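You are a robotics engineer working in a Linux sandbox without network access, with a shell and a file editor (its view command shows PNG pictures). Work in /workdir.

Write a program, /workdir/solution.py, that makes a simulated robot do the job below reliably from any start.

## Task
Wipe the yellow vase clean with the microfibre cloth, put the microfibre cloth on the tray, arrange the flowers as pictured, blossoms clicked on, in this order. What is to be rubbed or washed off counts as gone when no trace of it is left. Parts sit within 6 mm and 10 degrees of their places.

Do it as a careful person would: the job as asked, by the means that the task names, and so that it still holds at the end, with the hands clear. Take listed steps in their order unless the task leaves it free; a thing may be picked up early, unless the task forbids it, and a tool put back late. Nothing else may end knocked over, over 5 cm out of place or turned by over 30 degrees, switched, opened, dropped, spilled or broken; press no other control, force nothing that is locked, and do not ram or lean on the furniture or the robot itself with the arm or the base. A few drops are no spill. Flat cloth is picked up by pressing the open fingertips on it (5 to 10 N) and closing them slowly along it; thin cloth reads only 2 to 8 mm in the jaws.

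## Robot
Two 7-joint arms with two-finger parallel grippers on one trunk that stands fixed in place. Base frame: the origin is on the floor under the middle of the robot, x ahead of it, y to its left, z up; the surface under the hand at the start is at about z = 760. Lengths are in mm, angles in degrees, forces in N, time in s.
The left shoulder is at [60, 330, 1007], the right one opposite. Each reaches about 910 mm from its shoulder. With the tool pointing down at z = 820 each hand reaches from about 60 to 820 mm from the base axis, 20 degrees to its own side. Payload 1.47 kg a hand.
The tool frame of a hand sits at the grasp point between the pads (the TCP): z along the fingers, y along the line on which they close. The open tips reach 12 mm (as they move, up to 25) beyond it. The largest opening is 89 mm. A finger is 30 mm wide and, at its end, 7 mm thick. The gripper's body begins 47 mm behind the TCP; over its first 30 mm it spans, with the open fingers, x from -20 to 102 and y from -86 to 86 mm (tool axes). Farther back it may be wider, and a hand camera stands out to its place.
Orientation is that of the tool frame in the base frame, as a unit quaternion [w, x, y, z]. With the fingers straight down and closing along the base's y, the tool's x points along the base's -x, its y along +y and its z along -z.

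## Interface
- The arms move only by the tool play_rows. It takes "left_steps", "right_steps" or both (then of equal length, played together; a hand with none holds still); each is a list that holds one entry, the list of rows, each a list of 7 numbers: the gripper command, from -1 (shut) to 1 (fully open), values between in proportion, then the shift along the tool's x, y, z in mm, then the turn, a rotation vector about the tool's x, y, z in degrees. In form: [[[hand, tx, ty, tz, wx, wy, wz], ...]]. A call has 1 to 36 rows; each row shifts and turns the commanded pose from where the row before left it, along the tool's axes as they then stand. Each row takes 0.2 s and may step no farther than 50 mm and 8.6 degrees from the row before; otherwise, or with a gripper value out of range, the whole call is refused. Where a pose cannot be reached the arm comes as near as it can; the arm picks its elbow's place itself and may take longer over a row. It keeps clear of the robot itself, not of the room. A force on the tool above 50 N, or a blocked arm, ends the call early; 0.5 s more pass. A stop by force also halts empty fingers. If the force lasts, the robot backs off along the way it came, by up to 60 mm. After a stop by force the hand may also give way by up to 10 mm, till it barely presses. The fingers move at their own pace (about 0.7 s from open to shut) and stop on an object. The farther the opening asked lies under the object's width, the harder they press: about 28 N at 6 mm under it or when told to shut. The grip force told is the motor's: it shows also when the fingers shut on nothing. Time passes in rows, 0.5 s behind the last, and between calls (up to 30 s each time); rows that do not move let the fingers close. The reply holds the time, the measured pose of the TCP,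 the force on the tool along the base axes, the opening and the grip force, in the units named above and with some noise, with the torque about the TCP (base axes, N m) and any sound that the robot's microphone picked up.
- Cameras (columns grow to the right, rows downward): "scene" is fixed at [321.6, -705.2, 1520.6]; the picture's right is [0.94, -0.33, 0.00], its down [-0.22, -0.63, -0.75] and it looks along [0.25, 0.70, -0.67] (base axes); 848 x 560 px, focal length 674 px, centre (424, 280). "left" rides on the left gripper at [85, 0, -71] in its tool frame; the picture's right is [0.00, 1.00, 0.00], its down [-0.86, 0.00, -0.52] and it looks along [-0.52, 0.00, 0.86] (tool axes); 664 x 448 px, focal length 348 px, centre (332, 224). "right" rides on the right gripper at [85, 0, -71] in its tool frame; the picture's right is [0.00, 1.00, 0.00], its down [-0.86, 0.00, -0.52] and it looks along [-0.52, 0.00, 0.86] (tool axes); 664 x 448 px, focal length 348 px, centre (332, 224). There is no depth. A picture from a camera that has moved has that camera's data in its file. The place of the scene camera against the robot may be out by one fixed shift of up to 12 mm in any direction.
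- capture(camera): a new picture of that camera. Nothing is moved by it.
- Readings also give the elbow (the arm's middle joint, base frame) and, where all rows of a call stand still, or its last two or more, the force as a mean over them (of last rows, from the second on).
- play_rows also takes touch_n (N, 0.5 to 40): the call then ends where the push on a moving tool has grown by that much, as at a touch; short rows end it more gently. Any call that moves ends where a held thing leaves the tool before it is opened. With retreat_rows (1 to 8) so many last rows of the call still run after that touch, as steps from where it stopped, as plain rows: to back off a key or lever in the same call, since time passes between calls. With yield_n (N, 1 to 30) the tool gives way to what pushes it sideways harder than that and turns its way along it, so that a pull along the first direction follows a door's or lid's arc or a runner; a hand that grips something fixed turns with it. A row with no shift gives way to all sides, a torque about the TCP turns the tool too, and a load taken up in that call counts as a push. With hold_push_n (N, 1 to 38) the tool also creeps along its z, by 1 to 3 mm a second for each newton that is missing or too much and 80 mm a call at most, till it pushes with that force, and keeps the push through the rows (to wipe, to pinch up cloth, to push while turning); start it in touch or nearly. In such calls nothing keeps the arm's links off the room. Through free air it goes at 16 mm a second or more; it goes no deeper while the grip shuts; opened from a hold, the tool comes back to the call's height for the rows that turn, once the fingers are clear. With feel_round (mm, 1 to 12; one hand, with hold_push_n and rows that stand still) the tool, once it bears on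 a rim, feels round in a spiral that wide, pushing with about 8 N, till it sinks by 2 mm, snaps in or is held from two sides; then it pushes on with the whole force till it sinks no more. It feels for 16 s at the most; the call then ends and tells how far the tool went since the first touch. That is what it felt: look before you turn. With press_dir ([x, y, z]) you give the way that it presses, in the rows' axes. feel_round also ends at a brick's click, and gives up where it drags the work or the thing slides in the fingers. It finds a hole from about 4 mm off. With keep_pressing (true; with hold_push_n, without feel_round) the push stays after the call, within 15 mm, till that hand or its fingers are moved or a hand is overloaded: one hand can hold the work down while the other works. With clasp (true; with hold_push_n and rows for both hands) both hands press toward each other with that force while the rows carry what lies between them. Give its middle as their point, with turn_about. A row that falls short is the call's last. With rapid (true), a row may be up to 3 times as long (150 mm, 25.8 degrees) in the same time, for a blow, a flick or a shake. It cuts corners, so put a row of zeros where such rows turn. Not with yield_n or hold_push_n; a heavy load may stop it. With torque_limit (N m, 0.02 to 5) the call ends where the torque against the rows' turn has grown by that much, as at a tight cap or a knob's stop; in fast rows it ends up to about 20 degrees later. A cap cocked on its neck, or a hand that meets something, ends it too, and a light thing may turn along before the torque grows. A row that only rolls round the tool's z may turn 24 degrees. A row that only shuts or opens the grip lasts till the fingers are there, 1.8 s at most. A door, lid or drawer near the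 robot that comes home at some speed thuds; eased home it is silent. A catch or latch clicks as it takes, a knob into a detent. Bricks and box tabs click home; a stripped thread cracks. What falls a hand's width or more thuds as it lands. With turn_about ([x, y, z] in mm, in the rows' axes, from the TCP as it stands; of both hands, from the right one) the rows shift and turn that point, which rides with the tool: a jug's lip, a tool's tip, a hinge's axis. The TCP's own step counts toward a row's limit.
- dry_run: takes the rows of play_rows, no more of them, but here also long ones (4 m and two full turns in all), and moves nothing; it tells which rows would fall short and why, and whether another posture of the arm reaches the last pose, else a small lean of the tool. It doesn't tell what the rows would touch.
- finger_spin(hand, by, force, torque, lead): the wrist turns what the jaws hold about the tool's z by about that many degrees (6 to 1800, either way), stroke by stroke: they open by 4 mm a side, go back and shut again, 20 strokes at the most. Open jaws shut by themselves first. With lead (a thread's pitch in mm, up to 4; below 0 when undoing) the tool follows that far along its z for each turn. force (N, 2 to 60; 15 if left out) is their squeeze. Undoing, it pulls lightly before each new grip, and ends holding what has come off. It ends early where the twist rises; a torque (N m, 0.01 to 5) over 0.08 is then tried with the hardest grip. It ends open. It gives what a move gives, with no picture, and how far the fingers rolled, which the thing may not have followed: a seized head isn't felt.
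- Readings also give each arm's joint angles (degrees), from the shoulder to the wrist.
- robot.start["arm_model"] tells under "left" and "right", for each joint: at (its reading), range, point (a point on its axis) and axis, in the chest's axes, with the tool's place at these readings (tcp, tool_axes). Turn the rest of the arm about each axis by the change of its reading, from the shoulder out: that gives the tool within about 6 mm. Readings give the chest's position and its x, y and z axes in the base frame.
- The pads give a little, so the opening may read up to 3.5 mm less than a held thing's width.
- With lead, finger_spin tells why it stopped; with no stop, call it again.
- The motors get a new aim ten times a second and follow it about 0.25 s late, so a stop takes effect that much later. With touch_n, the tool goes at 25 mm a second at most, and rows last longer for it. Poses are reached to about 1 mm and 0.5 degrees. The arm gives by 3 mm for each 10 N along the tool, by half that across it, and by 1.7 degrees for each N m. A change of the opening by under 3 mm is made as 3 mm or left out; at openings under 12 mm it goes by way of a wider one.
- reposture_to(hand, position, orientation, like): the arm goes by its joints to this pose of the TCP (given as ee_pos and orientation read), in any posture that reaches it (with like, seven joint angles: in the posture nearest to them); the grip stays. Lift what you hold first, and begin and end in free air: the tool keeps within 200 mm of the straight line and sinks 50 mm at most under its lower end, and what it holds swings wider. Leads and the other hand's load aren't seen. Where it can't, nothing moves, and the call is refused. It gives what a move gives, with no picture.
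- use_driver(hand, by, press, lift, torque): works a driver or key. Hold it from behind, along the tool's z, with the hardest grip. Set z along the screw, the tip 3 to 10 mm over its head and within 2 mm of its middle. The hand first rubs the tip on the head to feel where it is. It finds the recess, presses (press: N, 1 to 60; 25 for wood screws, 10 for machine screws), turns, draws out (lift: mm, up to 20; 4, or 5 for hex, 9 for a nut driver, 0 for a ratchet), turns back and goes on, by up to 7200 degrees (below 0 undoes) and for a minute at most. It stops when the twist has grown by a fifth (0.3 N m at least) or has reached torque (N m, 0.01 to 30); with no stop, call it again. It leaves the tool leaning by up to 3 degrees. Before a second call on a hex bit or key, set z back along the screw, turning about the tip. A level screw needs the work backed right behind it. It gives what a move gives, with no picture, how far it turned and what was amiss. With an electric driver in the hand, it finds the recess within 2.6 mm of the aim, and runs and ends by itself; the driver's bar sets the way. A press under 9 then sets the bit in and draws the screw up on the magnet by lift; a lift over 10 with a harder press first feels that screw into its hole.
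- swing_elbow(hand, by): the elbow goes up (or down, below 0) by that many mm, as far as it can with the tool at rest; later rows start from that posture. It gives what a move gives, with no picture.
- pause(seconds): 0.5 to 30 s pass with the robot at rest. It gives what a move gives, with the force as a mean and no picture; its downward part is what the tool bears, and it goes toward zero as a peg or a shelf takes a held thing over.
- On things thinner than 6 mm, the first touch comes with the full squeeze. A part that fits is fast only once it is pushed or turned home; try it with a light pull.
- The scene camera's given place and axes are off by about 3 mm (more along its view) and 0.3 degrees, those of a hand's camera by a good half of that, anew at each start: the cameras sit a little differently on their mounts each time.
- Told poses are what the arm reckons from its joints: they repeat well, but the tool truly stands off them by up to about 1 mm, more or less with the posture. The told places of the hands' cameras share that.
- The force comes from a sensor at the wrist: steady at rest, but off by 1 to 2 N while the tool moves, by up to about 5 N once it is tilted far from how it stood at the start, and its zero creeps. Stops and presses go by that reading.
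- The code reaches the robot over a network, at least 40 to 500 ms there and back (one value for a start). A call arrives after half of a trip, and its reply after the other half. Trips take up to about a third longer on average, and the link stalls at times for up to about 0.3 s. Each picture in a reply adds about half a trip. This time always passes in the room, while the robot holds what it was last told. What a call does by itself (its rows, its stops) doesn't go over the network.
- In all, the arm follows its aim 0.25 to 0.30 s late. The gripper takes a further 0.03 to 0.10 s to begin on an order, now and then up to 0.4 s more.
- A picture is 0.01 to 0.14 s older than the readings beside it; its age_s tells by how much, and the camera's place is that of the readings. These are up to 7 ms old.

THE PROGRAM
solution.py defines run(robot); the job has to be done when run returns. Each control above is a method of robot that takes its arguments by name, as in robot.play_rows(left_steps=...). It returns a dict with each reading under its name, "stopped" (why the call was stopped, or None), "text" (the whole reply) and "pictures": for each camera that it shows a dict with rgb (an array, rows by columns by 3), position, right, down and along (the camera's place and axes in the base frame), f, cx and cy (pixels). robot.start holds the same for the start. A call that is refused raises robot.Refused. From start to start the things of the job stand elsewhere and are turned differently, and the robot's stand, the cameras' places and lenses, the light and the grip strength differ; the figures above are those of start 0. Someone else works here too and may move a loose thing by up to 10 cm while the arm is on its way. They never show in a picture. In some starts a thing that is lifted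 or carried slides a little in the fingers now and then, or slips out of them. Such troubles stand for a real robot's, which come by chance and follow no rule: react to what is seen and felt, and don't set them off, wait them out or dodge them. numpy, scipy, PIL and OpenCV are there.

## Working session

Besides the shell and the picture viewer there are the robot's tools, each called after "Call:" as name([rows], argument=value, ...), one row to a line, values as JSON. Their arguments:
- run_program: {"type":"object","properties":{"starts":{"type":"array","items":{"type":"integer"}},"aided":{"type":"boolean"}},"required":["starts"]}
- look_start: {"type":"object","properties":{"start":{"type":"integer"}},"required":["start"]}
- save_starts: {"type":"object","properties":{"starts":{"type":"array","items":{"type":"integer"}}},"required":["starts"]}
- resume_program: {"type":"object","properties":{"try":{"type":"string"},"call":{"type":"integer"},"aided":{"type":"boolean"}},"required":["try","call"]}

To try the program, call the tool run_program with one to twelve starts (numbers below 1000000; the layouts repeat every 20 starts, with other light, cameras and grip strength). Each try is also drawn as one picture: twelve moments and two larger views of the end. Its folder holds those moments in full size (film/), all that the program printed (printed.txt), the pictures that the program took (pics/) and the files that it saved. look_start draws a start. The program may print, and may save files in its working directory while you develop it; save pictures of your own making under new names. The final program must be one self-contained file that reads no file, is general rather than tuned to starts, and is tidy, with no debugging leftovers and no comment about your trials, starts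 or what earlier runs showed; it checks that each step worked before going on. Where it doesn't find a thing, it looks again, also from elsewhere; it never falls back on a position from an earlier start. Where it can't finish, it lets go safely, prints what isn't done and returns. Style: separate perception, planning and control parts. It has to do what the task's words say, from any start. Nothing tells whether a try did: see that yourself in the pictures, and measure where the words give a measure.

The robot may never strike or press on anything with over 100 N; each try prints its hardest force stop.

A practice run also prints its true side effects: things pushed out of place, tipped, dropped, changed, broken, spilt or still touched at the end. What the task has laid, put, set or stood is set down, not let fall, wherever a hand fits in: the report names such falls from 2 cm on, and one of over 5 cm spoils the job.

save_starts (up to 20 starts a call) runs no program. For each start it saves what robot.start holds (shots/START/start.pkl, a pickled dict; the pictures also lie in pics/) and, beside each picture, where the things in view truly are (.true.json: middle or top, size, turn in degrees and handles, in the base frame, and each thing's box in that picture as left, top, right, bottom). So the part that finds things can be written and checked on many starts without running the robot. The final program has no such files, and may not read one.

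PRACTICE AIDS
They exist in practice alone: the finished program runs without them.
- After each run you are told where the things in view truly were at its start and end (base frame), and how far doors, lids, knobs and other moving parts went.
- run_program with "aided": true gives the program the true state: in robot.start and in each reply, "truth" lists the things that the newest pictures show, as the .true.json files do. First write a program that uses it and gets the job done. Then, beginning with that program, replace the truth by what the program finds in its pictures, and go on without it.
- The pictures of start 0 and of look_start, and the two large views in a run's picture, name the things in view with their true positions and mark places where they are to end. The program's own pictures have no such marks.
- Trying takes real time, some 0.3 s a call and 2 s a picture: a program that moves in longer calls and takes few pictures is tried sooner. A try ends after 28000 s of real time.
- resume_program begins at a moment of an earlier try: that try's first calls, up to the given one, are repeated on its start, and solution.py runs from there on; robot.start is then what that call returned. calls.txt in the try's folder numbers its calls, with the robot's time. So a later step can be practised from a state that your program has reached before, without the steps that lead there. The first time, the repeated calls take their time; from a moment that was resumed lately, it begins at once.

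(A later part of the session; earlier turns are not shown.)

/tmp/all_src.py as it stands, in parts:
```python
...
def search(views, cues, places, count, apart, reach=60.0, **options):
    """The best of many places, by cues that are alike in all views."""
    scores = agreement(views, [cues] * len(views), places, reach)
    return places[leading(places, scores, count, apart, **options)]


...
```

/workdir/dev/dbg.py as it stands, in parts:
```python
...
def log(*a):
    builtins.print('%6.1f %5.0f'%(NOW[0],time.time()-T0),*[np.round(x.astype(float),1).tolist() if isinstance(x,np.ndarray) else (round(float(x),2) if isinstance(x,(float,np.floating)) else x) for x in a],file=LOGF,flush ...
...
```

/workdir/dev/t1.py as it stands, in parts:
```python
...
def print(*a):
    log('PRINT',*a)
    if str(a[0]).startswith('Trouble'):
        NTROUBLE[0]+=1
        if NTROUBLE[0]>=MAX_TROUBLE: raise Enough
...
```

View /workdir/v/m.png

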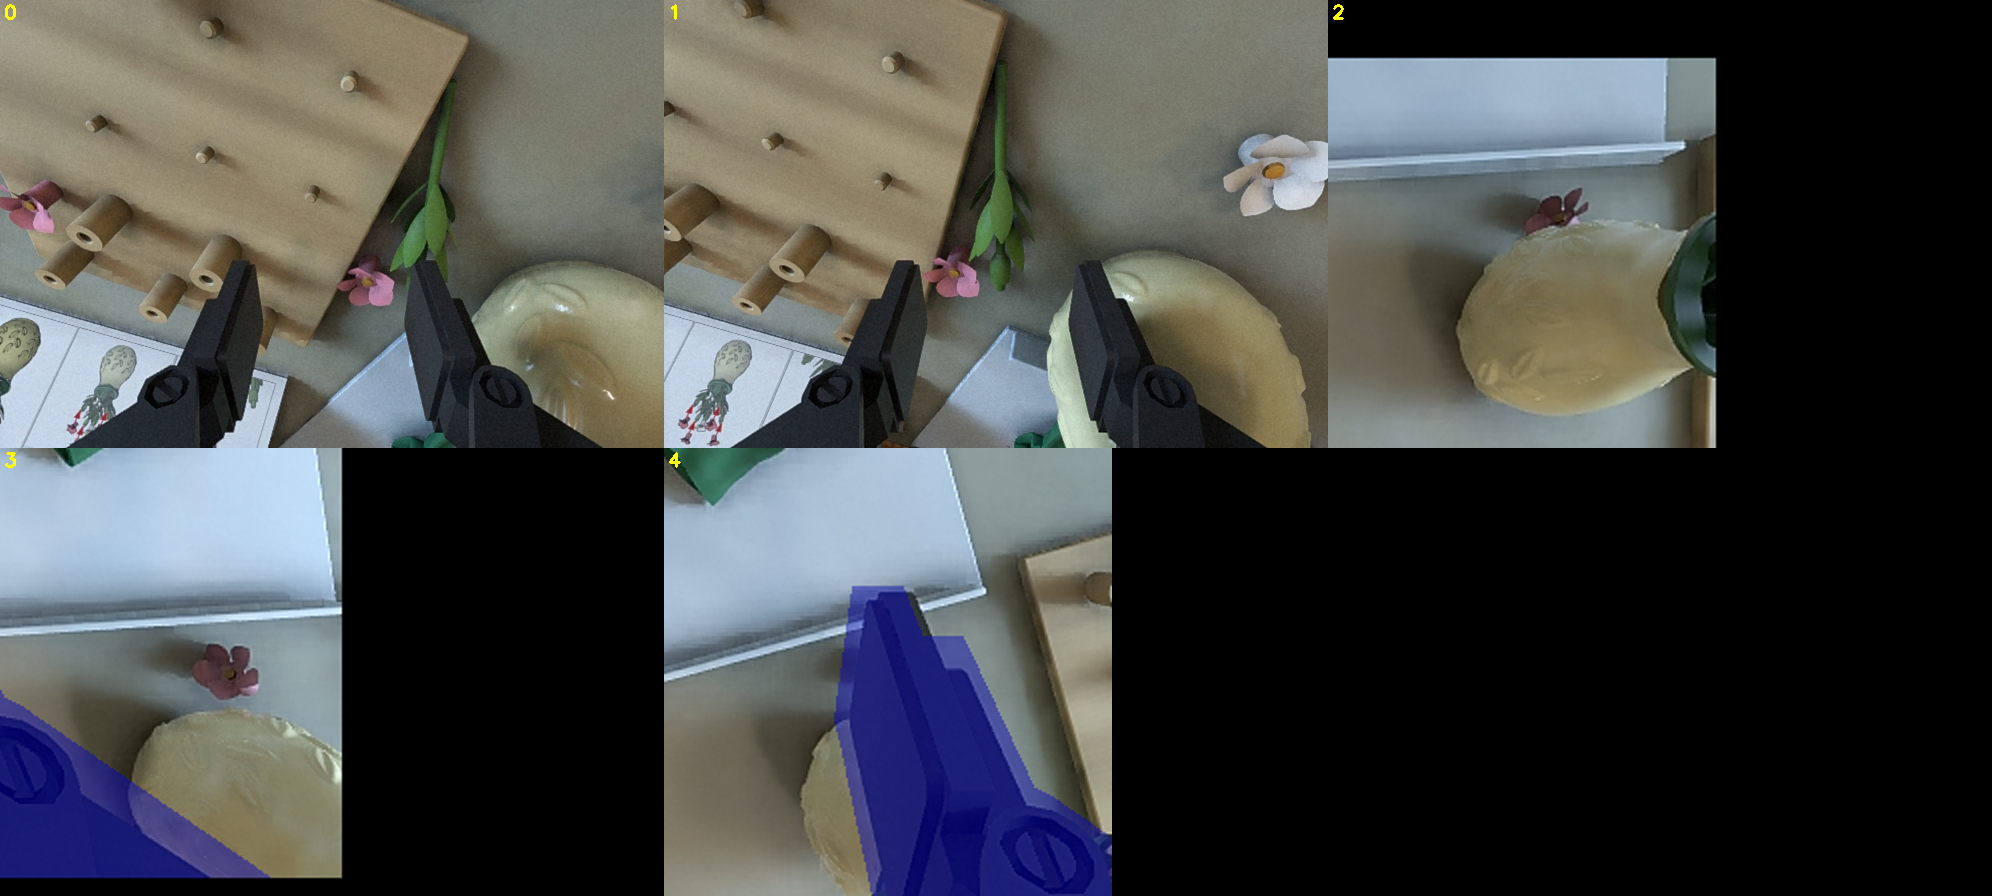

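```bash
cd /workdir/dev; cat > ck.py <<'E'
import sys,glob,re,numpy as np
for r in sys.argv[1].split(','):
  for d in sorted(glob.glob(f'/workdir/runs/{r}_start*')):
    out=[];mode=None;pos=None
    for l in open(d+'/log.txt'):
        w=l.split()
        if len(w)<3: continue
        m=re.search(r'#\d+ play . (\[[^\]]*\])',l)
        if m: pos=np.array(eval(m.group(1)))
        if w[2].isupper() and w[2][0]!='#':
            if mode=='CLICK' and cur: out.append(cur)
            mode=w[2]; cur=''; n=0
        if mode=='CLICK' and w[2]=='touch': p0=pos; n+=1; cur='n%d %s'%(n,w[5][:4])
        if mode=='CLICK' and w[2]=='press': dd=pos-p0; cur+=' (%.1f,%.1f)%s'%(np.hypot(*dd[:2]),dd[2],'S' if 'snap' in l else '')
    print(d[14:],' | '.join(out))
E
python ck.py 021,022,023; python fv.py 023 1015 61 45 3.3
```

```text
021_start134 n1 7.92 (1.6,-1.8)S | n2 9.14 (1.0,-2.1) (0.9,-3.0)S | n1 8.46 (3.5,-1.9)S | n11 14.6
021_start136 n1 9.36 (1.7,-2.3)S | n1 7.17 (0.8,-1.9)S | n2 9.12 (3.6,-1.7)S | n1 9.35 (1.6,-2.9)S | n2 9.23 (1.3,-2.5)S
021_start138 n2 8.58 (0.4,-2.2)S | n1 6.9 (1.1,-2.7)S | n1 7.23 (3.7,-1.3)S | n1 8.62 (0.7,-2.7) (1.5,-4.1)S | n1 8.43 (3.0,-1.2)S
021_start161 n1 8.4 (1.1,-2.3)S | n1 7.01 (1.0,-2.7)S | n1 7.51 (2.8,-1.6)S | n1 6.54 (1.8,-2.2)S
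021_start162 n5 8.83 (1.7,-2.3)S | n1 8.49 (0.7,-2.2) (0.6,-3.3)S | n1 8.43 (2.9,-2.0)S | n1 7.18 (1.0,-2.2)S | n1 7.7 (3.2,-1.7)S
021_start163 
021_start169 n1 8.29 (0.2,-2.2)S | n1 8.65 (1.3,-2.4)S | n1 7.93 (3.4,-1.7)S | n1 7.86 (0.9,-3.1)S | n1 9.02 (3.5,-1.2)S
021_start172 n1 7.85 (1.1,-2.1)S | n1 7.16 (1.0,-1.6)S | n1 8.63 (1.1,-2.4)S | n1 8.6 (0.2,-2.3) (0.3,-3.1)S | n1 6.75 (1.1,-1.9) (1.8,-2.6)S
022_start1001 n1 7.71 (1.6,-2.1)S | n1 7.58 (0.8,-3.3)S | n1 7.62 (2.7,-2.8) (4.7,-3.1)S | n1 6.63 (1.4,-3.1)S | n1 9.15 (3.3,-1.8)S
022_start1003 
022_start1004 n3 9.3 (1.2,-2.5)S | n5 9.41 (0.7,-3.1)S | n1 7.26 (3.6,-1.4)S | n1 7.85 (1.3,-3.3) (1.3,-4.3)S | n1 7.99 (2.7,-1.2)S
022_start1006 n1 8.34 (0.8,-2.2)S | n1 8.23 (1.2,-3.1)S | n2 6.96 (3.9,-1.7)S | n2 6.76 (1.6,-2.7)S
022_start1007 
022_start1009 
022_start1011 n1 8.3 (0.8,-1.5)S | n1 6.62 (0.6,-2.5)S | n3 6.68 (2.6,-2.9)S | n1 8.56 (1.3,-3.1) (2.3,-3.7)S | n1 7.1 (3.1,-1.6)S
022_start1014 n1 8.31 (1.0,-1.4) (1.9,-2.2)S | n1 8.71 (2.0,-2.5)S | n1 8.3 (2.6,-2.8)S | n2 6.82 (0.4,-1.4) (0.6,-2.3)S | n1 7.62 (3.1,-2.5)S
023_start1000 n2 8.03 (0.6,-2.0)S | n6 4.44 (1.2,-2.0) (1.3,-2.7) | n1 7.84 (0.6,-2.3)S | n1 6.63 (0.2,-2.4)S | n2 7.07 (1.2,-2.7)S | n1 7.65 (1.3,-2.1)S
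023_start1002 n1 8.81 (1.6,-1.9)S | n8 7.61 (0.3,-2.2)S | n1 7.83 (2.8,-1.6)S | n2 8.2 (0.4,-2.3)S | n2 9.23 (5.0,-2.2)S
023_start1010 n1 7.98 (1.8,-2.2)S | n2 6.92 (0.6,-2.4)S | n1 7.74 (0.5,-2.1) (1.1,-2.3) | n1 7.31 (1.6,-2.0)S | n1 8.83 (1.4,-2.6)S
023_start1013 
023_start1015 n1 7.83 (1.0,-1.8)S | n2 10.1 (1.7,-2.8)S | n1 8.18 (3.4,-1.5)S | n8 5.51 (1.2,-1.1) (2.0,-2.8) | n1 8.14 (0.6,-2.5) (0.7,-2.7)
023_start1017 n1 8.24 (0.7,-2.1)S | n9 5.8 (1.6,-1.6) (2.5,-2.4) | n2 9.9 (0.8,-3.6)S | n1 9.13 (0.6,-2.7)S | n1 9.16 (1.4,-2.9)S | n2 9.61 (1.5,-3.1)S
023_start1019 n1 7.99 (1.2,-1.7)S | n1 7.79 (0.3,-1.8)S | n1 8.4 (3.7,-1.5)S | n2 9.23 (0.2,-2.5)S | n1 8.62 (2.1,-2.4)S
023_start1023 n1 7.6 (1.7,-1.9)S | n1 10.1 (1.1,-2.8)S | n2 10.1 (3.9,-2.1)S | n1 8.16 (0.8,-2.1)S | n1 8.92 (2.9,-1.3)S
023_start1027 n2 8.98 (0.6,-2.2)S | n2 9.05 (0.4,-2.6)S | n10 8.19 (3.1,-1.1)S | n2 9.38 (1.5,-2.2)S | n1 8.56 (4.7,-0.9)S
023_start1029 n1 8.27 (1.5,-2.1)S | n1 9.99 (0.7,-2.4)S | n1 9.28 (2.9,-1.9)S | n1 7.6 (0.4,-2.7)S | n1 8.76 (3.0,-1.2)S
```

View /workdir/v/m.png

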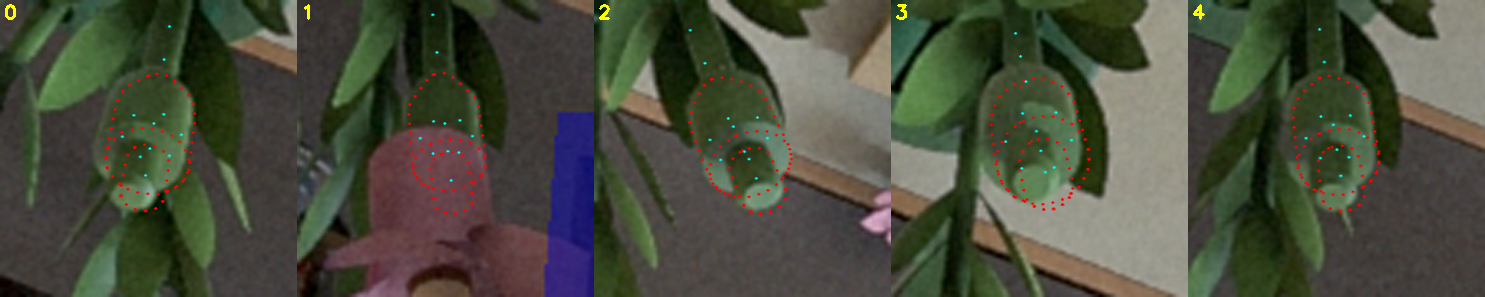

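```bash
cd /workdir; wc -l src/*.py; cat src/h_job.py
```

```text
   146 src/a_head.py
   126 src/b_shapes.py
   675 src/c_see.py
   245 src/d_plan.py
   549 src/e_scene.py
   140 src/f_arm.py
   184 src/g_cell.py
   550 src/h_job.py
  2615 total
# =============================================================================
# Control: wiping the vase
# =============================================================================
class Wiper:
    """Wipes the vase with one hand while the other one holds it, and lays the cloth on the tray."""

    MARK, TRACE = 40.0, 5.0  # mm2 of stain that count as a mark, and as a trace of one

    def __init__(self, cell):
        self.cell, self.clean, self.cloth_away = cell, False, False
        self.turned = 0.0   # how far the vase has been turned
        self.wiped = None   # the mark as it lay before that
        self.passes = 0

    def advance(self):
        """Do the next thing that is left of the wiping."""
        for arm in self.cell.arms.values():
            if arm.held:
                return self.lay_cloth(arm)
        if self.clean:
            back = np.clip(wrap(VASE_FRONT - self.wiped.azimuth), -20, 20) - self.turned if self.wiped else 0.0
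            return self.turn_vase(back) if abs(back) > 1 else self.check_cloth()
        mark = self.find_trace() if self.passes else self.inspect()
        self.clean = mark is None
        if mark:
            self.wiped = self.wiped or replace(mark, azimuth=mark.azimuth - self.turned)
            hold, start, wipe = self.cell.planner().wipe(mark)
            turning = wrap(wipe.facing - mark.azimuth)
            return self.turn_vase(turning) if abs(turning) > 1 else self.rub(hold, start, wipe)
        return None

    def watch_vase(self, views, azimuth):
        """Add a view of the vase from about that side, and find the vase in the views."""
        cell, scene = self.cell, self.cell.scene
        arm = cell.face(origin(scene.vase) + 75 * Z, azimuth, 45, 230)
        if arm:
            views.append(cell.look(arm, origin(scene.vase)))
            place, score = find_vase(views, origin(scene.vase))
            if score < FAINT:
                raise Lost("the vase is not where it was seen")
            scene.vase = place

    def inspect(self):
        """Look at the vase from one side after the other till a whole mark shows; gives that mark."""
        views, mark = [], None
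        for offset in (25, -25, 70, -70, 125, -125, 180):
            self.watch_vase(views, (self.wiped.azimuth + self.turned if self.wiped else 180.0) + offset)
            mark, seen = find_mark(views, self.cell.scene.vase, self.MARK)
            if mark and len(views) > 1 and covered(seen, mark):
                break
        return mark

    def find_trace(self):
        """What is left of the mark that was wiped, or None."""
        views, mark = [], replace(self.wiped, azimuth=self.wiped.azimuth + self.turned)
        for offset in (20, -20, 0, 45, -45):
            self.watch_vase(views, mark.azimuth + offset)
            trace, seen = find_mark(views, self.cell.scene.vase, self.TRACE, mark)
            if len(views) > 1 and covered(seen, mark):
                return trace
        raise Trouble("the wiped spot is not seen")

    def hold_vase(self, arm, plan):
        """Take the vase by its rim."""
        cell, scene = self.cell, self.cell.scene
        cell.travel(arm, plan.joints)
        place, score = fit([cell.look(arm, origin(scene.vase))], VASE_LOOK, scene.vase, (2, 2, 0, 0, 0, 0))
        if score < FAINT:
            raise Lost("the vase is not where it was seen")
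        tool, scene.vase = shifted(plan.tool, origin(place) - origin(scene.vase)), place
        arm.go(backed(tool, 25))
        if arm.touch(tool, 5, step=5):
            raise Lost("the hand meets the vase too soon")
        if not VASE_RIM_WIDTHS[0] < arm.grip(0) < VASE_RIM_WIDTHS[1]:
            self.let_go(arm)
            raise Lost("the vase's rim is not in the fingers")

    @staticmethod
    def let_go(arm):
        arm.grip(FULL_OPENING)
        arm.refuge = backed(arm.aim, HOVER)
        arm.go(arm.refuge)

    def turn_vase(self, turning):
        """Turn the vase where it stands."""
        cell = self.cell
        for share in (1, 0.5, 0.25):
            plan = cheapest(cell.planner().rim(side, share * turning) for side in SIDES)
            if plan:
                break
        else:
            raise Trouble("the vase cannot be turned")
        arm = cell.call(plan.side)
        arm.grip(FULL_OPENING)
        self.hold_vase(arm, plan)
        axis, start = pose(origin(cell.scene.vase)), arm.tool
        try:
            arm.go(*(axis @ turn(Z, np.linspace(0, share * turning, 11)[1:]) @ inverse(axis) @ arm.aim))
        finally:
            self.turned += azimuth_of(carry(pose(axes=arm.tool[:3, :3] @ start[:3, :3].T), X))
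            self.let_go(arm)

    def rub(self, hold, start, wipe):
        """Rub over the mark with the cloth, harder at each pass, while the other hand holds the vase."""
        cell, height = self.cell, wipe.mark.height
        hand, keeper = cell.call(start.side), cell.arms[hold.side]
        keeper.grip(FULL_OPENING)
        self.pinch_cloth(hand)
        cell.travel(hand, start.joints)
        self.hold_vase(keeper, hold)
        try:
            wipe.foot = origin(cell.scene.vase)
            hand.go(wipe.ready(), wipe.tool(0, height, 38))
            if not hand.touch(wipe.tool(0, height, 0), 3, step=5):
                raise Trouble("the cloth does not meet the vase")
            offset = dot(origin(hand.tool) - origin(wipe.tool(0, height, 0)), heading(wipe.facing, 15))
            depth, self.passes = min(3 + 2 * self.passes, 9), self.passes + 1
            if not hand.move(*wipe.strokes((-1, 0, 1), offset - depth),
                             *wipe.strokes((0.5, 1.5, -0.5, -1.5, 0), offset - depth - 2),
                             wipe.tool(0, height, offset + 20), hand.refuge):
                raise Trouble(f"the wiping hand was stopped: {hand.stopped}")
        finally:
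            cell.withdraw(hand)
            self.let_go(keeper)

    def pinch_cloth(self, arm):
        cell, scene = self.cell, self.cell.scene
        arm.grip(BY_FOLD.opening)
        for _ in range(5):
            if scene.cloth is None:
                break
            toward = unit((arm.kinematics.points[0] - scene.cloth) * (1, 1, 0))
            points = scene.cloth + np.outer((0, 12, 24), toward) + (scene.ground.height(scene.cloth) - TABLE_Z) * Z
            plan = cell.planner().cloth(arm.side, points)
            if plan is None:
                raise Trouble("the cloth is out of reach")
            cell.travel(arm, plan.joints)
            before, scene.cloth = scene.cloth, find_cloth([cell.look(arm, scene.cloth)])
            if scene.cloth is None or norm(scene.cloth - before) > 12:
                continue
            arm.go(shifted(plan.tool, 22 * Z))
            if arm.touch(shifted(plan.tool, -16 * Z), 4, step=5):
                commands = [*(2 * np.linspace(52, 4, 7) / FULL_OPENING - 1), -1]
                arm.play([[command, 0, 0, 0, 0, 0, 0] for command in commands], hold_push_n=7)
                arm.command, arm.aim = -1.0, arm.tool
                arm.go(arm.refuge)
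                if BY_FOLD.widths[0] < arm.opening < BY_FOLD.widths[1]:
                    arm.held, scene.cloth = Held(Part("cloth", pose(30 * Z)), BY_FOLD), None
                    return
            arm.go(arm.refuge, opening=BY_FOLD.opening)
        raise Lost("the cloth is not picked up")

    def lay_cloth(self, arm):
        cell, scene = self.cell, self.cell.scene
        points = carry(scene.ground.tray, np.array([(-15, 0, 5), (-30, 15, 5), (-50, 30, 5), (-75, 45, 5)], float))
        plan = cell.planner().cloth(arm.side, points)
        if plan is None:
            raise Trouble("the tray is out of reach")
        cell.travel(cell.call(arm.side), plan.joints)
        arm.go(shifted(plan.tool, 22 * Z), step=30)
        arm.touch(shifted(plan.tool, -5 * Z), 3, step=5)
        scene.cloth = origin(arm.release().place) * (1, 1, 0) + TABLE_Z * Z
        arm.go(arm.refuge)

    def check_cloth(self):
        """Make sure that the cloth lies on the tray, and pick it up if it does not."""
        cell, scene = self.cell, self.cell.scene
        arm = cell.face(origin(scene.ground.tray), 170, 65, 330)
        scene.cloth = find_cloth([cell.look(arm)]) if arm else scene.cloth
        if scene.cloth is None:
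            raise Lost("the cloth is not seen")
        self.cloth_away = (np.abs(carry(inverse(scene.ground.tray), scene.cloth))[:2]
                           < TRAY_SIZE[:2] / 2 - CLOTH_RADIUS).all()
        if not self.cloth_away:
            plan = cheapest(cell.planner().cloth(side, scene.cloth[None]) for side in SIDES)
            if plan is None:
                raise Trouble("the cloth is out of reach")
            self.pinch_cloth(cell.call(plan.side))


# =============================================================================
# Control: building the posy
# =============================================================================
class Florist:
    """Mounts the holder, the sprigs and the blossoms."""

    def __init__(self, cell):
        self.cell = cell
        self.unheard = set()  # tubes whose blossoms were pressed on without a click

    def advance(self, kind, tube):
        """Do the next thing that brings a part of that kind to its tube."""
        cell = self.cell
        arm = next((arm for arm in cell.arms.values() if arm.held), None)
        if arm is None:
            return self.pick(kind, tube)
        if arm.held.part.kind == kind and arm.held.grip.use == "pass":
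            plan = cell.planner().show(arm.side, arm.held, tube)
            if plan:
                return self.hand_over(arm, plan, tube)
        elif arm.held.part.kind == kind and arm.held.grip.use == "mount" and arm.held.misses < 3:
            plan = cell.planner().put(arm.side, arm.held, tube)
            if plan:
                cell.travel(cell.call(arm.side), plan.joints)
                return {"holder": self.seat, "sprig": self.plant}.get(kind, self.click)(arm, plan, tube)
        return self.set_down(arm)

    def pick(self, kind, tube):
        """Take up the handiest part of that kind, unless a closer look calls for another plan."""
        cell, scene = self.cell, self.cell.scene
        parts = [part for part in scene.loose if part.kind == kind]
        first = cell.planner().pick(parts, tube) if parts else None
        if first is None:
            raise Lost(f"no {NAMES[kind]} is seen within reach")
        arm, part = cell.call(first.side), first.part
        arm.grip(first.grip.opening)
        cell.travel(arm, first.joints)
        ahead = carry(inverse(arm.aim), part.middle())[0] - 5
        cell.relocate(cell.peek(arm, part.middle(), [(ahead, 45), (ahead, -45)]), part)
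        plan = cell.planner().pick([part], tube)
        if plan is None or plan.side != arm.side or arm.error(backed(plan.tool, HOVER)) > 80:
            return
        if plan.grip is not first.grip:
            arm.grip(plan.grip.opening)
        cell.travel(arm, plan.joints)
        look = PART_LOOKS[kind]
        if match([cell.look(arm, part.middle())], look, part.place) < 0.4 * match(part.views[-1:], look, part.place):
            return
        for other in scene.loose:  # the fingers may disturb them
            other.views = []
        scene.misses.append(plan.tool)
        self.close_in(arm, plan.tool)
        arm.seize(part, plan.grip)
        scene.misses.pop()
        scene.loose.remove(part)
        arm.refuge = shifted(arm.aim, lift_of(part))
        arm.go(arm.refuge, step=20)

    @staticmethod
    def close_in(arm, tool):
        """Bring the open fingers around a part."""
        if arm.touch(tool, 4, step=5):
            if dot(origin(tool) - origin(arm.tool), axis_of(tool)) > 3:
                raise Trouble(f"the {arm.side} fingers meet something on their way")
            arm.move(backed(arm.aim, 1))

    def hand_over(self, giver, showing, tube):
        """Pass the sprig to the other hand, which takes it by the bud; if that fails, lay it down."""
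        cell, taker = self.cell, giver.partner
        cell.park(taker)
        cell.travel(giver, showing.joints)
        taker.grip(FULL_OPENING)
        try:
            for views in cell.flanks([taker], giver.load().place, (5, 25), giver):
                sprig = find_shown(views, giver.load(), giver.held.grip, axis_of(giver.tool, 1))
                if sprig.score > SURE:
                    break
            else:
                raise Trouble("the bud is not made out in the hand")
            giver.held.part.place = inverse(giver.tool) @ sprig.place
            planner = cell.planner()
            plan = planner.take(taker.side, sprig.place, giver.kinematics.obstacles(giver.joints, giver.held.leaving()),
                                planner.lean_costs(taker.side, "sprig", tube))
            if plan is None:  # it has to be shown in another way
                return
            taker.grip(BY_BUD.opening)
            cell.travel(taker, plan.joints)
            self.close_in(taker, plan.tool)
            taker.seize(sprig, BY_BUD)
        except Trouble:
            cell.withdraw(taker)
            self.set_down(giver)
            raise
        giver.release()
        taker.refuge, giver.refuge = taker.aim, backed(giver.aim, HOVER)
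        giver.go(giver.refuge)

    def set_down(self, arm):
        """Set what the hand holds on a free spot of the table."""
        cell = self.cell
        if arm.held.part.kind in BLOSSOM_LOOKS:
            part = find_held([cell.look(arm)], arm.held.part, arm.held.grip)
            arm.held.part = part if part.score > CLEAR else arm.held.part
        plan = cell.planner().rest(arm.side, arm.held)
        if plan is None:
            raise Trouble(f"there is no room to set the {NAMES[arm.held.part.kind]} down")
        cell.travel(cell.call(arm.side), plan.joints)
        arm.go(shifted(plan.tool, 14 * Z))
        arm.touch(shifted(plan.tool, -6 * Z), 2.5, step=3)
        cell.scene.loose.append(arm.release())
        arm.go(backed(arm.aim, 40), arm.refuge)

    def study(self, arm, target, offsets):
        """Measure how the part sits in the waiting hand; gives views of the target with that part blanked out."""
        for _ in range(3):
            views = self.cell.peek(arm, target, offsets)
            part = find_held(views, arm.held.part, arm.held.grip)
            if not has_slid(views[0], views[-1], part):
                break
        if part.score < CLEAR:
            self.set_down(arm)
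            raise Trouble(f"the {NAMES[part.kind]} is not made out in the hand")
        arm.held.part = replace(part, views=views[-1:])
        return past_load(views, part)

    def aim_at(self, arm, plan, tube):
        """The tool pose that mounts the part as it now sits, or None if that is far from the planned one."""
        seats = self.cell.scene.seats(arm.held.part.kind, tube)
        if arm.held.part.kind != "holder":
            seats = seats[0] @ turn(Z, np.arange(360.0))
        tool = nearest(seats @ inverse(arm.held.part.place), plan.tool)
        near = norm(origin(tool) - origin(plan.tool)) < 20 and norm(turn_between(tool, plan.tool)) < 10
        return tool if near else None

    def seat(self, arm, plan, tube):
        """Set the holder into the vase."""
        cell, scene = self.cell, self.cell.scene
        views = self.study(arm, origin(scene.vase) + 100 * Z, 55 * CROSS)
        place, score = strongest([fit(views, VASE_LOOK, scene.vase, (3, 3, 0, 0, 0, 0)),
                                  find_vase(views, origin(scene.vase))])
        if score < FAINT:
            raise Lost("the vase is not where it was seen")
        scene.vase = place
        tool = self.aim_at(arm, plan, tube)
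        if tool is None:
            return
        arm.go(shifted(tool, 32 * Z))
        arm.touch(shifted(tool, -6 * Z), 4)
        if dot(origin(arm.tool) - origin(tool), Z) > 5:
            raise Trouble("the holder catches on the vase's rim")
        holder = arm.release()
        arm.refuge = backed(arm.aim, HOVER)
        arm.go(arm.refuge)
        holder = refit_part(cell.peek(arm, holder.middle(), 40 * CROSS[::2]), holder)
        if holder.score < CLEAR:
            raise Lost("the holder is not seen in the vase")
        if abs(origin(holder.place)[2] - TABLE_Z - HOLDER_SEAT) > 5 or angle_between(axis_of(holder.place), Z) > 7:
            scene.loose.append(holder)
            raise Trouble("the holder does not sit straight")
        scene.put_holder(holder.place)

    def feel_in(self, arm, tool, out, depth, offsets, force, slant=np.zeros(3)):
        """Bring a peg and its hole together along the direction out, trying the sideways offsets in turn.

        At the tool pose they are home, so deep inside each other. For each mm by which the hole's rim
        is met too early, that pose is shifted by slant.
        """
        across, part = frame(np.zeros(3), out, axis_of(tool, 0))[:3, :2], arm.held.part
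        for offset in offsets @ across.T:
            start, goal = shifted(tool, offset + (depth + 5) * out), shifted(tool, offset - (5 + depth / 4) * out)
            arm.go(start)
            if has_slid(part.views[-1], self.cell.look(arm), part):
                break
            met = arm.touch(goal, force, step=force)  # the lighter the touch, the shorter the rows
            short = dot(origin(arm.tool) - origin(tool), out)
            if met and short < min(depth / 2, 5):
                return
            arm.move(start, step=20)
            if not met:
                break
            early = short + 1 - depth
            tool = shifted(tool, early * slant * (abs(early) < 10))
        arm.held.misses += 1
        raise Trouble(f"the {NAMES[part.kind]} does not find its seat")

    def plant(self, arm, plan, tube):
        """Stick the sprig's stem into its tube."""
        cell, scene = self.cell, self.cell.scene
        if not cell.follow_posy(self.study(arm, origin(scene.holder), 55 * CROSS), CLEAR):
            raise Lost("the holder is not where it was seen")
        tool, seat = self.aim_at(arm, plan, tube), scene.seats("sprig", tube)[0]
        if tool is None:
            return
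        sight = origin(seat) - carry(tool, origin(CAMERA_IN_TOOL))  # along it, the stem's end is known least
        probes = PROBES[[0, 0, 1, 2, 3, 4] if arm.held.misses else [0, 0]]
        self.feel_in(arm, tool, axis_of(seat), SPRIG_SINKS, 2.5 * probes, 3.0, sight / dot(sight, axis_of(seat)))
        arm.release()
        scene.sprigs[tube] = inverse(scene.holder) @ seat
        arm.refuge = backed(arm.aim, 40)
        arm.go(arm.refuge)
        self.review(arm, [tube])

    def click(self, arm, plan, tube):
        """Press the blossom onto the peg of its sprig."""
        cell, scene = self.cell, self.cell.scene
        views = self.study(arm, carry(scene.sprig(tube).place, BUD_TOP * Z), 35 * CROSS)
        if arm.held.misses or not self.follow(views, tube):
            self.seek(tube)
            cell.travel(arm, plan.joints)
        tool, sprig = self.aim_at(arm, plan, tube), scene.sprig(tube).place
        if tool is None:
            return
        arm.heard = ""
        self.feel_in(arm, tool, axis_of(sprig), PEG_SINKS, 1.6 * PROBES, 2.0)
        clicked = self.press_home(arm, tube, (15, 18))
        arm.release()
        scene.blossoms.add(tube)
        arm.refuge = backed(arm.aim, 40)
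        arm.go(arm.refuge)
        self.review(arm, [tube])
        if not clicked:
            self.nudge(tube)

    def press_home(self, arm, tube, forces):
        """Press on the blossom with one force after the other; tells whether it has clicked."""
        scene = self.cell.scene
        # Aimed at the vase's belly, the push tips neither the holder nor the vase.
        push = origin(scene.vase) + 55 * Z - carry(scene.sprig(tube).place, BUD_TOP * Z)
        for force in forces:
            if "snap" not in arm.heard:
                arm.press(force, push)
        return "snap" in arm.heard

    def nudge(self, tube):
        """Press a blossom that has not clicked with the shut fingertips, which cannot slide on it."""
        cell = self.cell
        self.unheard.add(tube)
        plan = cheapest(cell.planner().nudge(side, tube) for side in SIDES)
        if plan:
            arm = cell.call(plan.side)
            cell.travel(arm, plan.joints)
            arm.grip(0)
            arm.heard = ""
            arm.go(backed(plan.tool, 4))
            if arm.touch(backed(plan.tool, -14), 2, step=2) and self.press_home(arm, tube, (20, 26)):
                self.unheard.remove(tube)
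            arm.go(arm.refuge)
            self.review(arm, [tube])

    def follow(self, views, tube, look=BUD_LOOK, least=SURE_OF_BUD):
        """Whether the views show the blossom of that tube in its place, or else its bud; notes how the sprig leans."""
        scene = self.cell.scene

        def find():
            seat = scene.seats("sprig", tube)[0]
            crowned = tube in scene.blossoms
            return find_crowned(views, blossom_colour(tube), seat) if crowned else find_planted(views, look, seat, least)

        place = find()
        if place is None and self.cell.follow_posy(views):
            place = find()
        if place is not None:
            scene.sprigs[tube] = inverse(scene.holder) @ place
        return place is not None

    def seek(self, tube):
        """Look from other places for what was last mounted in the tube; strike it off if it is not there."""
        cell, scene = self.cell, self.cell.scene
        arms = [arm for arm in cell.arms.values() if arm.held] or cell.arms.values()
        for views in cell.flanks(arms, scene.sprig(tube).place, (50, 70) if tube in scene.blossoms else (5, 25)):
            if self.follow(views, tube, TOP_LOOK, SURE):
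                return
        if tube in scene.blossoms:
            scene.blossoms.remove(tube)
        else:
            del scene.sprigs[tube]
        raise Lost("a flower is not seen in its place")

    def review(self, arm, tubes):
        """Make sure of what was last mounted in the tubes: from the waiting hand, and then from elsewhere."""
        target = np.mean([carry(self.cell.scene.sprig(tube).place, BUD_TOP * Z) for tube in tubes], axis=0)
        views = self.cell.peek(arm, target, 35 * CROSS[:3]) if arm else []
        for tube in tubes:
            if not (views and self.follow(views, tube)):
                self.seek(tube)


# =============================================================================
# Control: the job
# =============================================================================
class Job:
    """Takes the steps in their order, and recovers from troubles as long as there is hope."""

    def __init__(self, robot):
        self.cell = Cell(robot)
        self.wiper, self.florist = Wiper(self.cell), Florist(self.cell)
        self.lost, self.checked = True, False

    def next_step(self):
        """The name of the first step that is not done and the call that takes it further, or None."""
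        if not self.wiper.cloth_away:
            return "wiping", self.wiper.advance
        for step in self.cell.scene.steps_left():
            return step, lambda: self.mount(*step)
        return None if self.checked else ("check", self.check)

    def mount(self, kind, tube):
        scene = self.cell.scene
        idle = not any(arm.held for arm in self.cell.arms.values())
        if idle and self.cell.fresh != kind and not any(part.kind == kind and part.score > SURE for part in scene.loose):
            self.cell.survey()  # what lay over the part may be gone by now
        self.florist.advance(kind, tube)

    def check(self):
        """Look whether all still holds."""
        scene = self.cell.scene
        self.florist.review(self.cell.face(carry(scene.sprig(0).place, BUD_TOP * Z), 180, 70, 200), sorted(scene.blossoms))
        self.wiper.check_cloth()
        self.checked = self.wiper.cloth_away

    def put_down(self, arm):
        if arm.held:
            (self.wiper.lay_cloth if arm.held.grip is BY_FOLD else self.florist.set_down)(arm)

    def work(self):
        calls, troubles = collections.Counter(), collections.Counter()
        while self.next_step():
            name, advance = self.next_step()
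            calls[name] += 1
            if calls[name] > 45 or troubles[name] > 12:
                return
            try:
                for arm in self.cell.arms.values():
                    self.cell.withdraw(arm)
                if self.lost:
                    for arm in self.cell.arms.values():
                        self.put_down(arm)
                    self.cell.survey()
                    self.lost = False
                advance()
            except Trouble as trouble:
                print(f"Trouble: {trouble}.")
                self.lost |= isinstance(trouble, Lost)
                troubles[name] += 1

    def finish(self):
        """Put down whatever a hand still holds and take the hands away."""
        for arm in self.cell.arms.values():
            for _ in range(3):
                try:
                    self.cell.withdraw(arm)
                    self.put_down(arm)
                    self.cell.park(arm)
                    break
                except Trouble as trouble:
                    print(f"Trouble: {trouble}.")

    def report(self):
        scene = self.cell.scene
        left = ["wiping the vase"] * (not self.wiper.clean) + ["the cloth on the tray"] * (not self.wiper.cloth_away)
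        left += [f"mounting a {NAMES[kind]}" for kind, _ in scene.steps_left()] if scene else ["the posy"]
        left += [f"the click of a {NAMES[blossom_colour(tube)]}" for tube in self.florist.unheard]
        print("Not done: " + "; ".join(left) + "." if left else "Done.")


def run(robot):
    job = Job(robot)
    job.work()
    job.finish()
    job.report()
```

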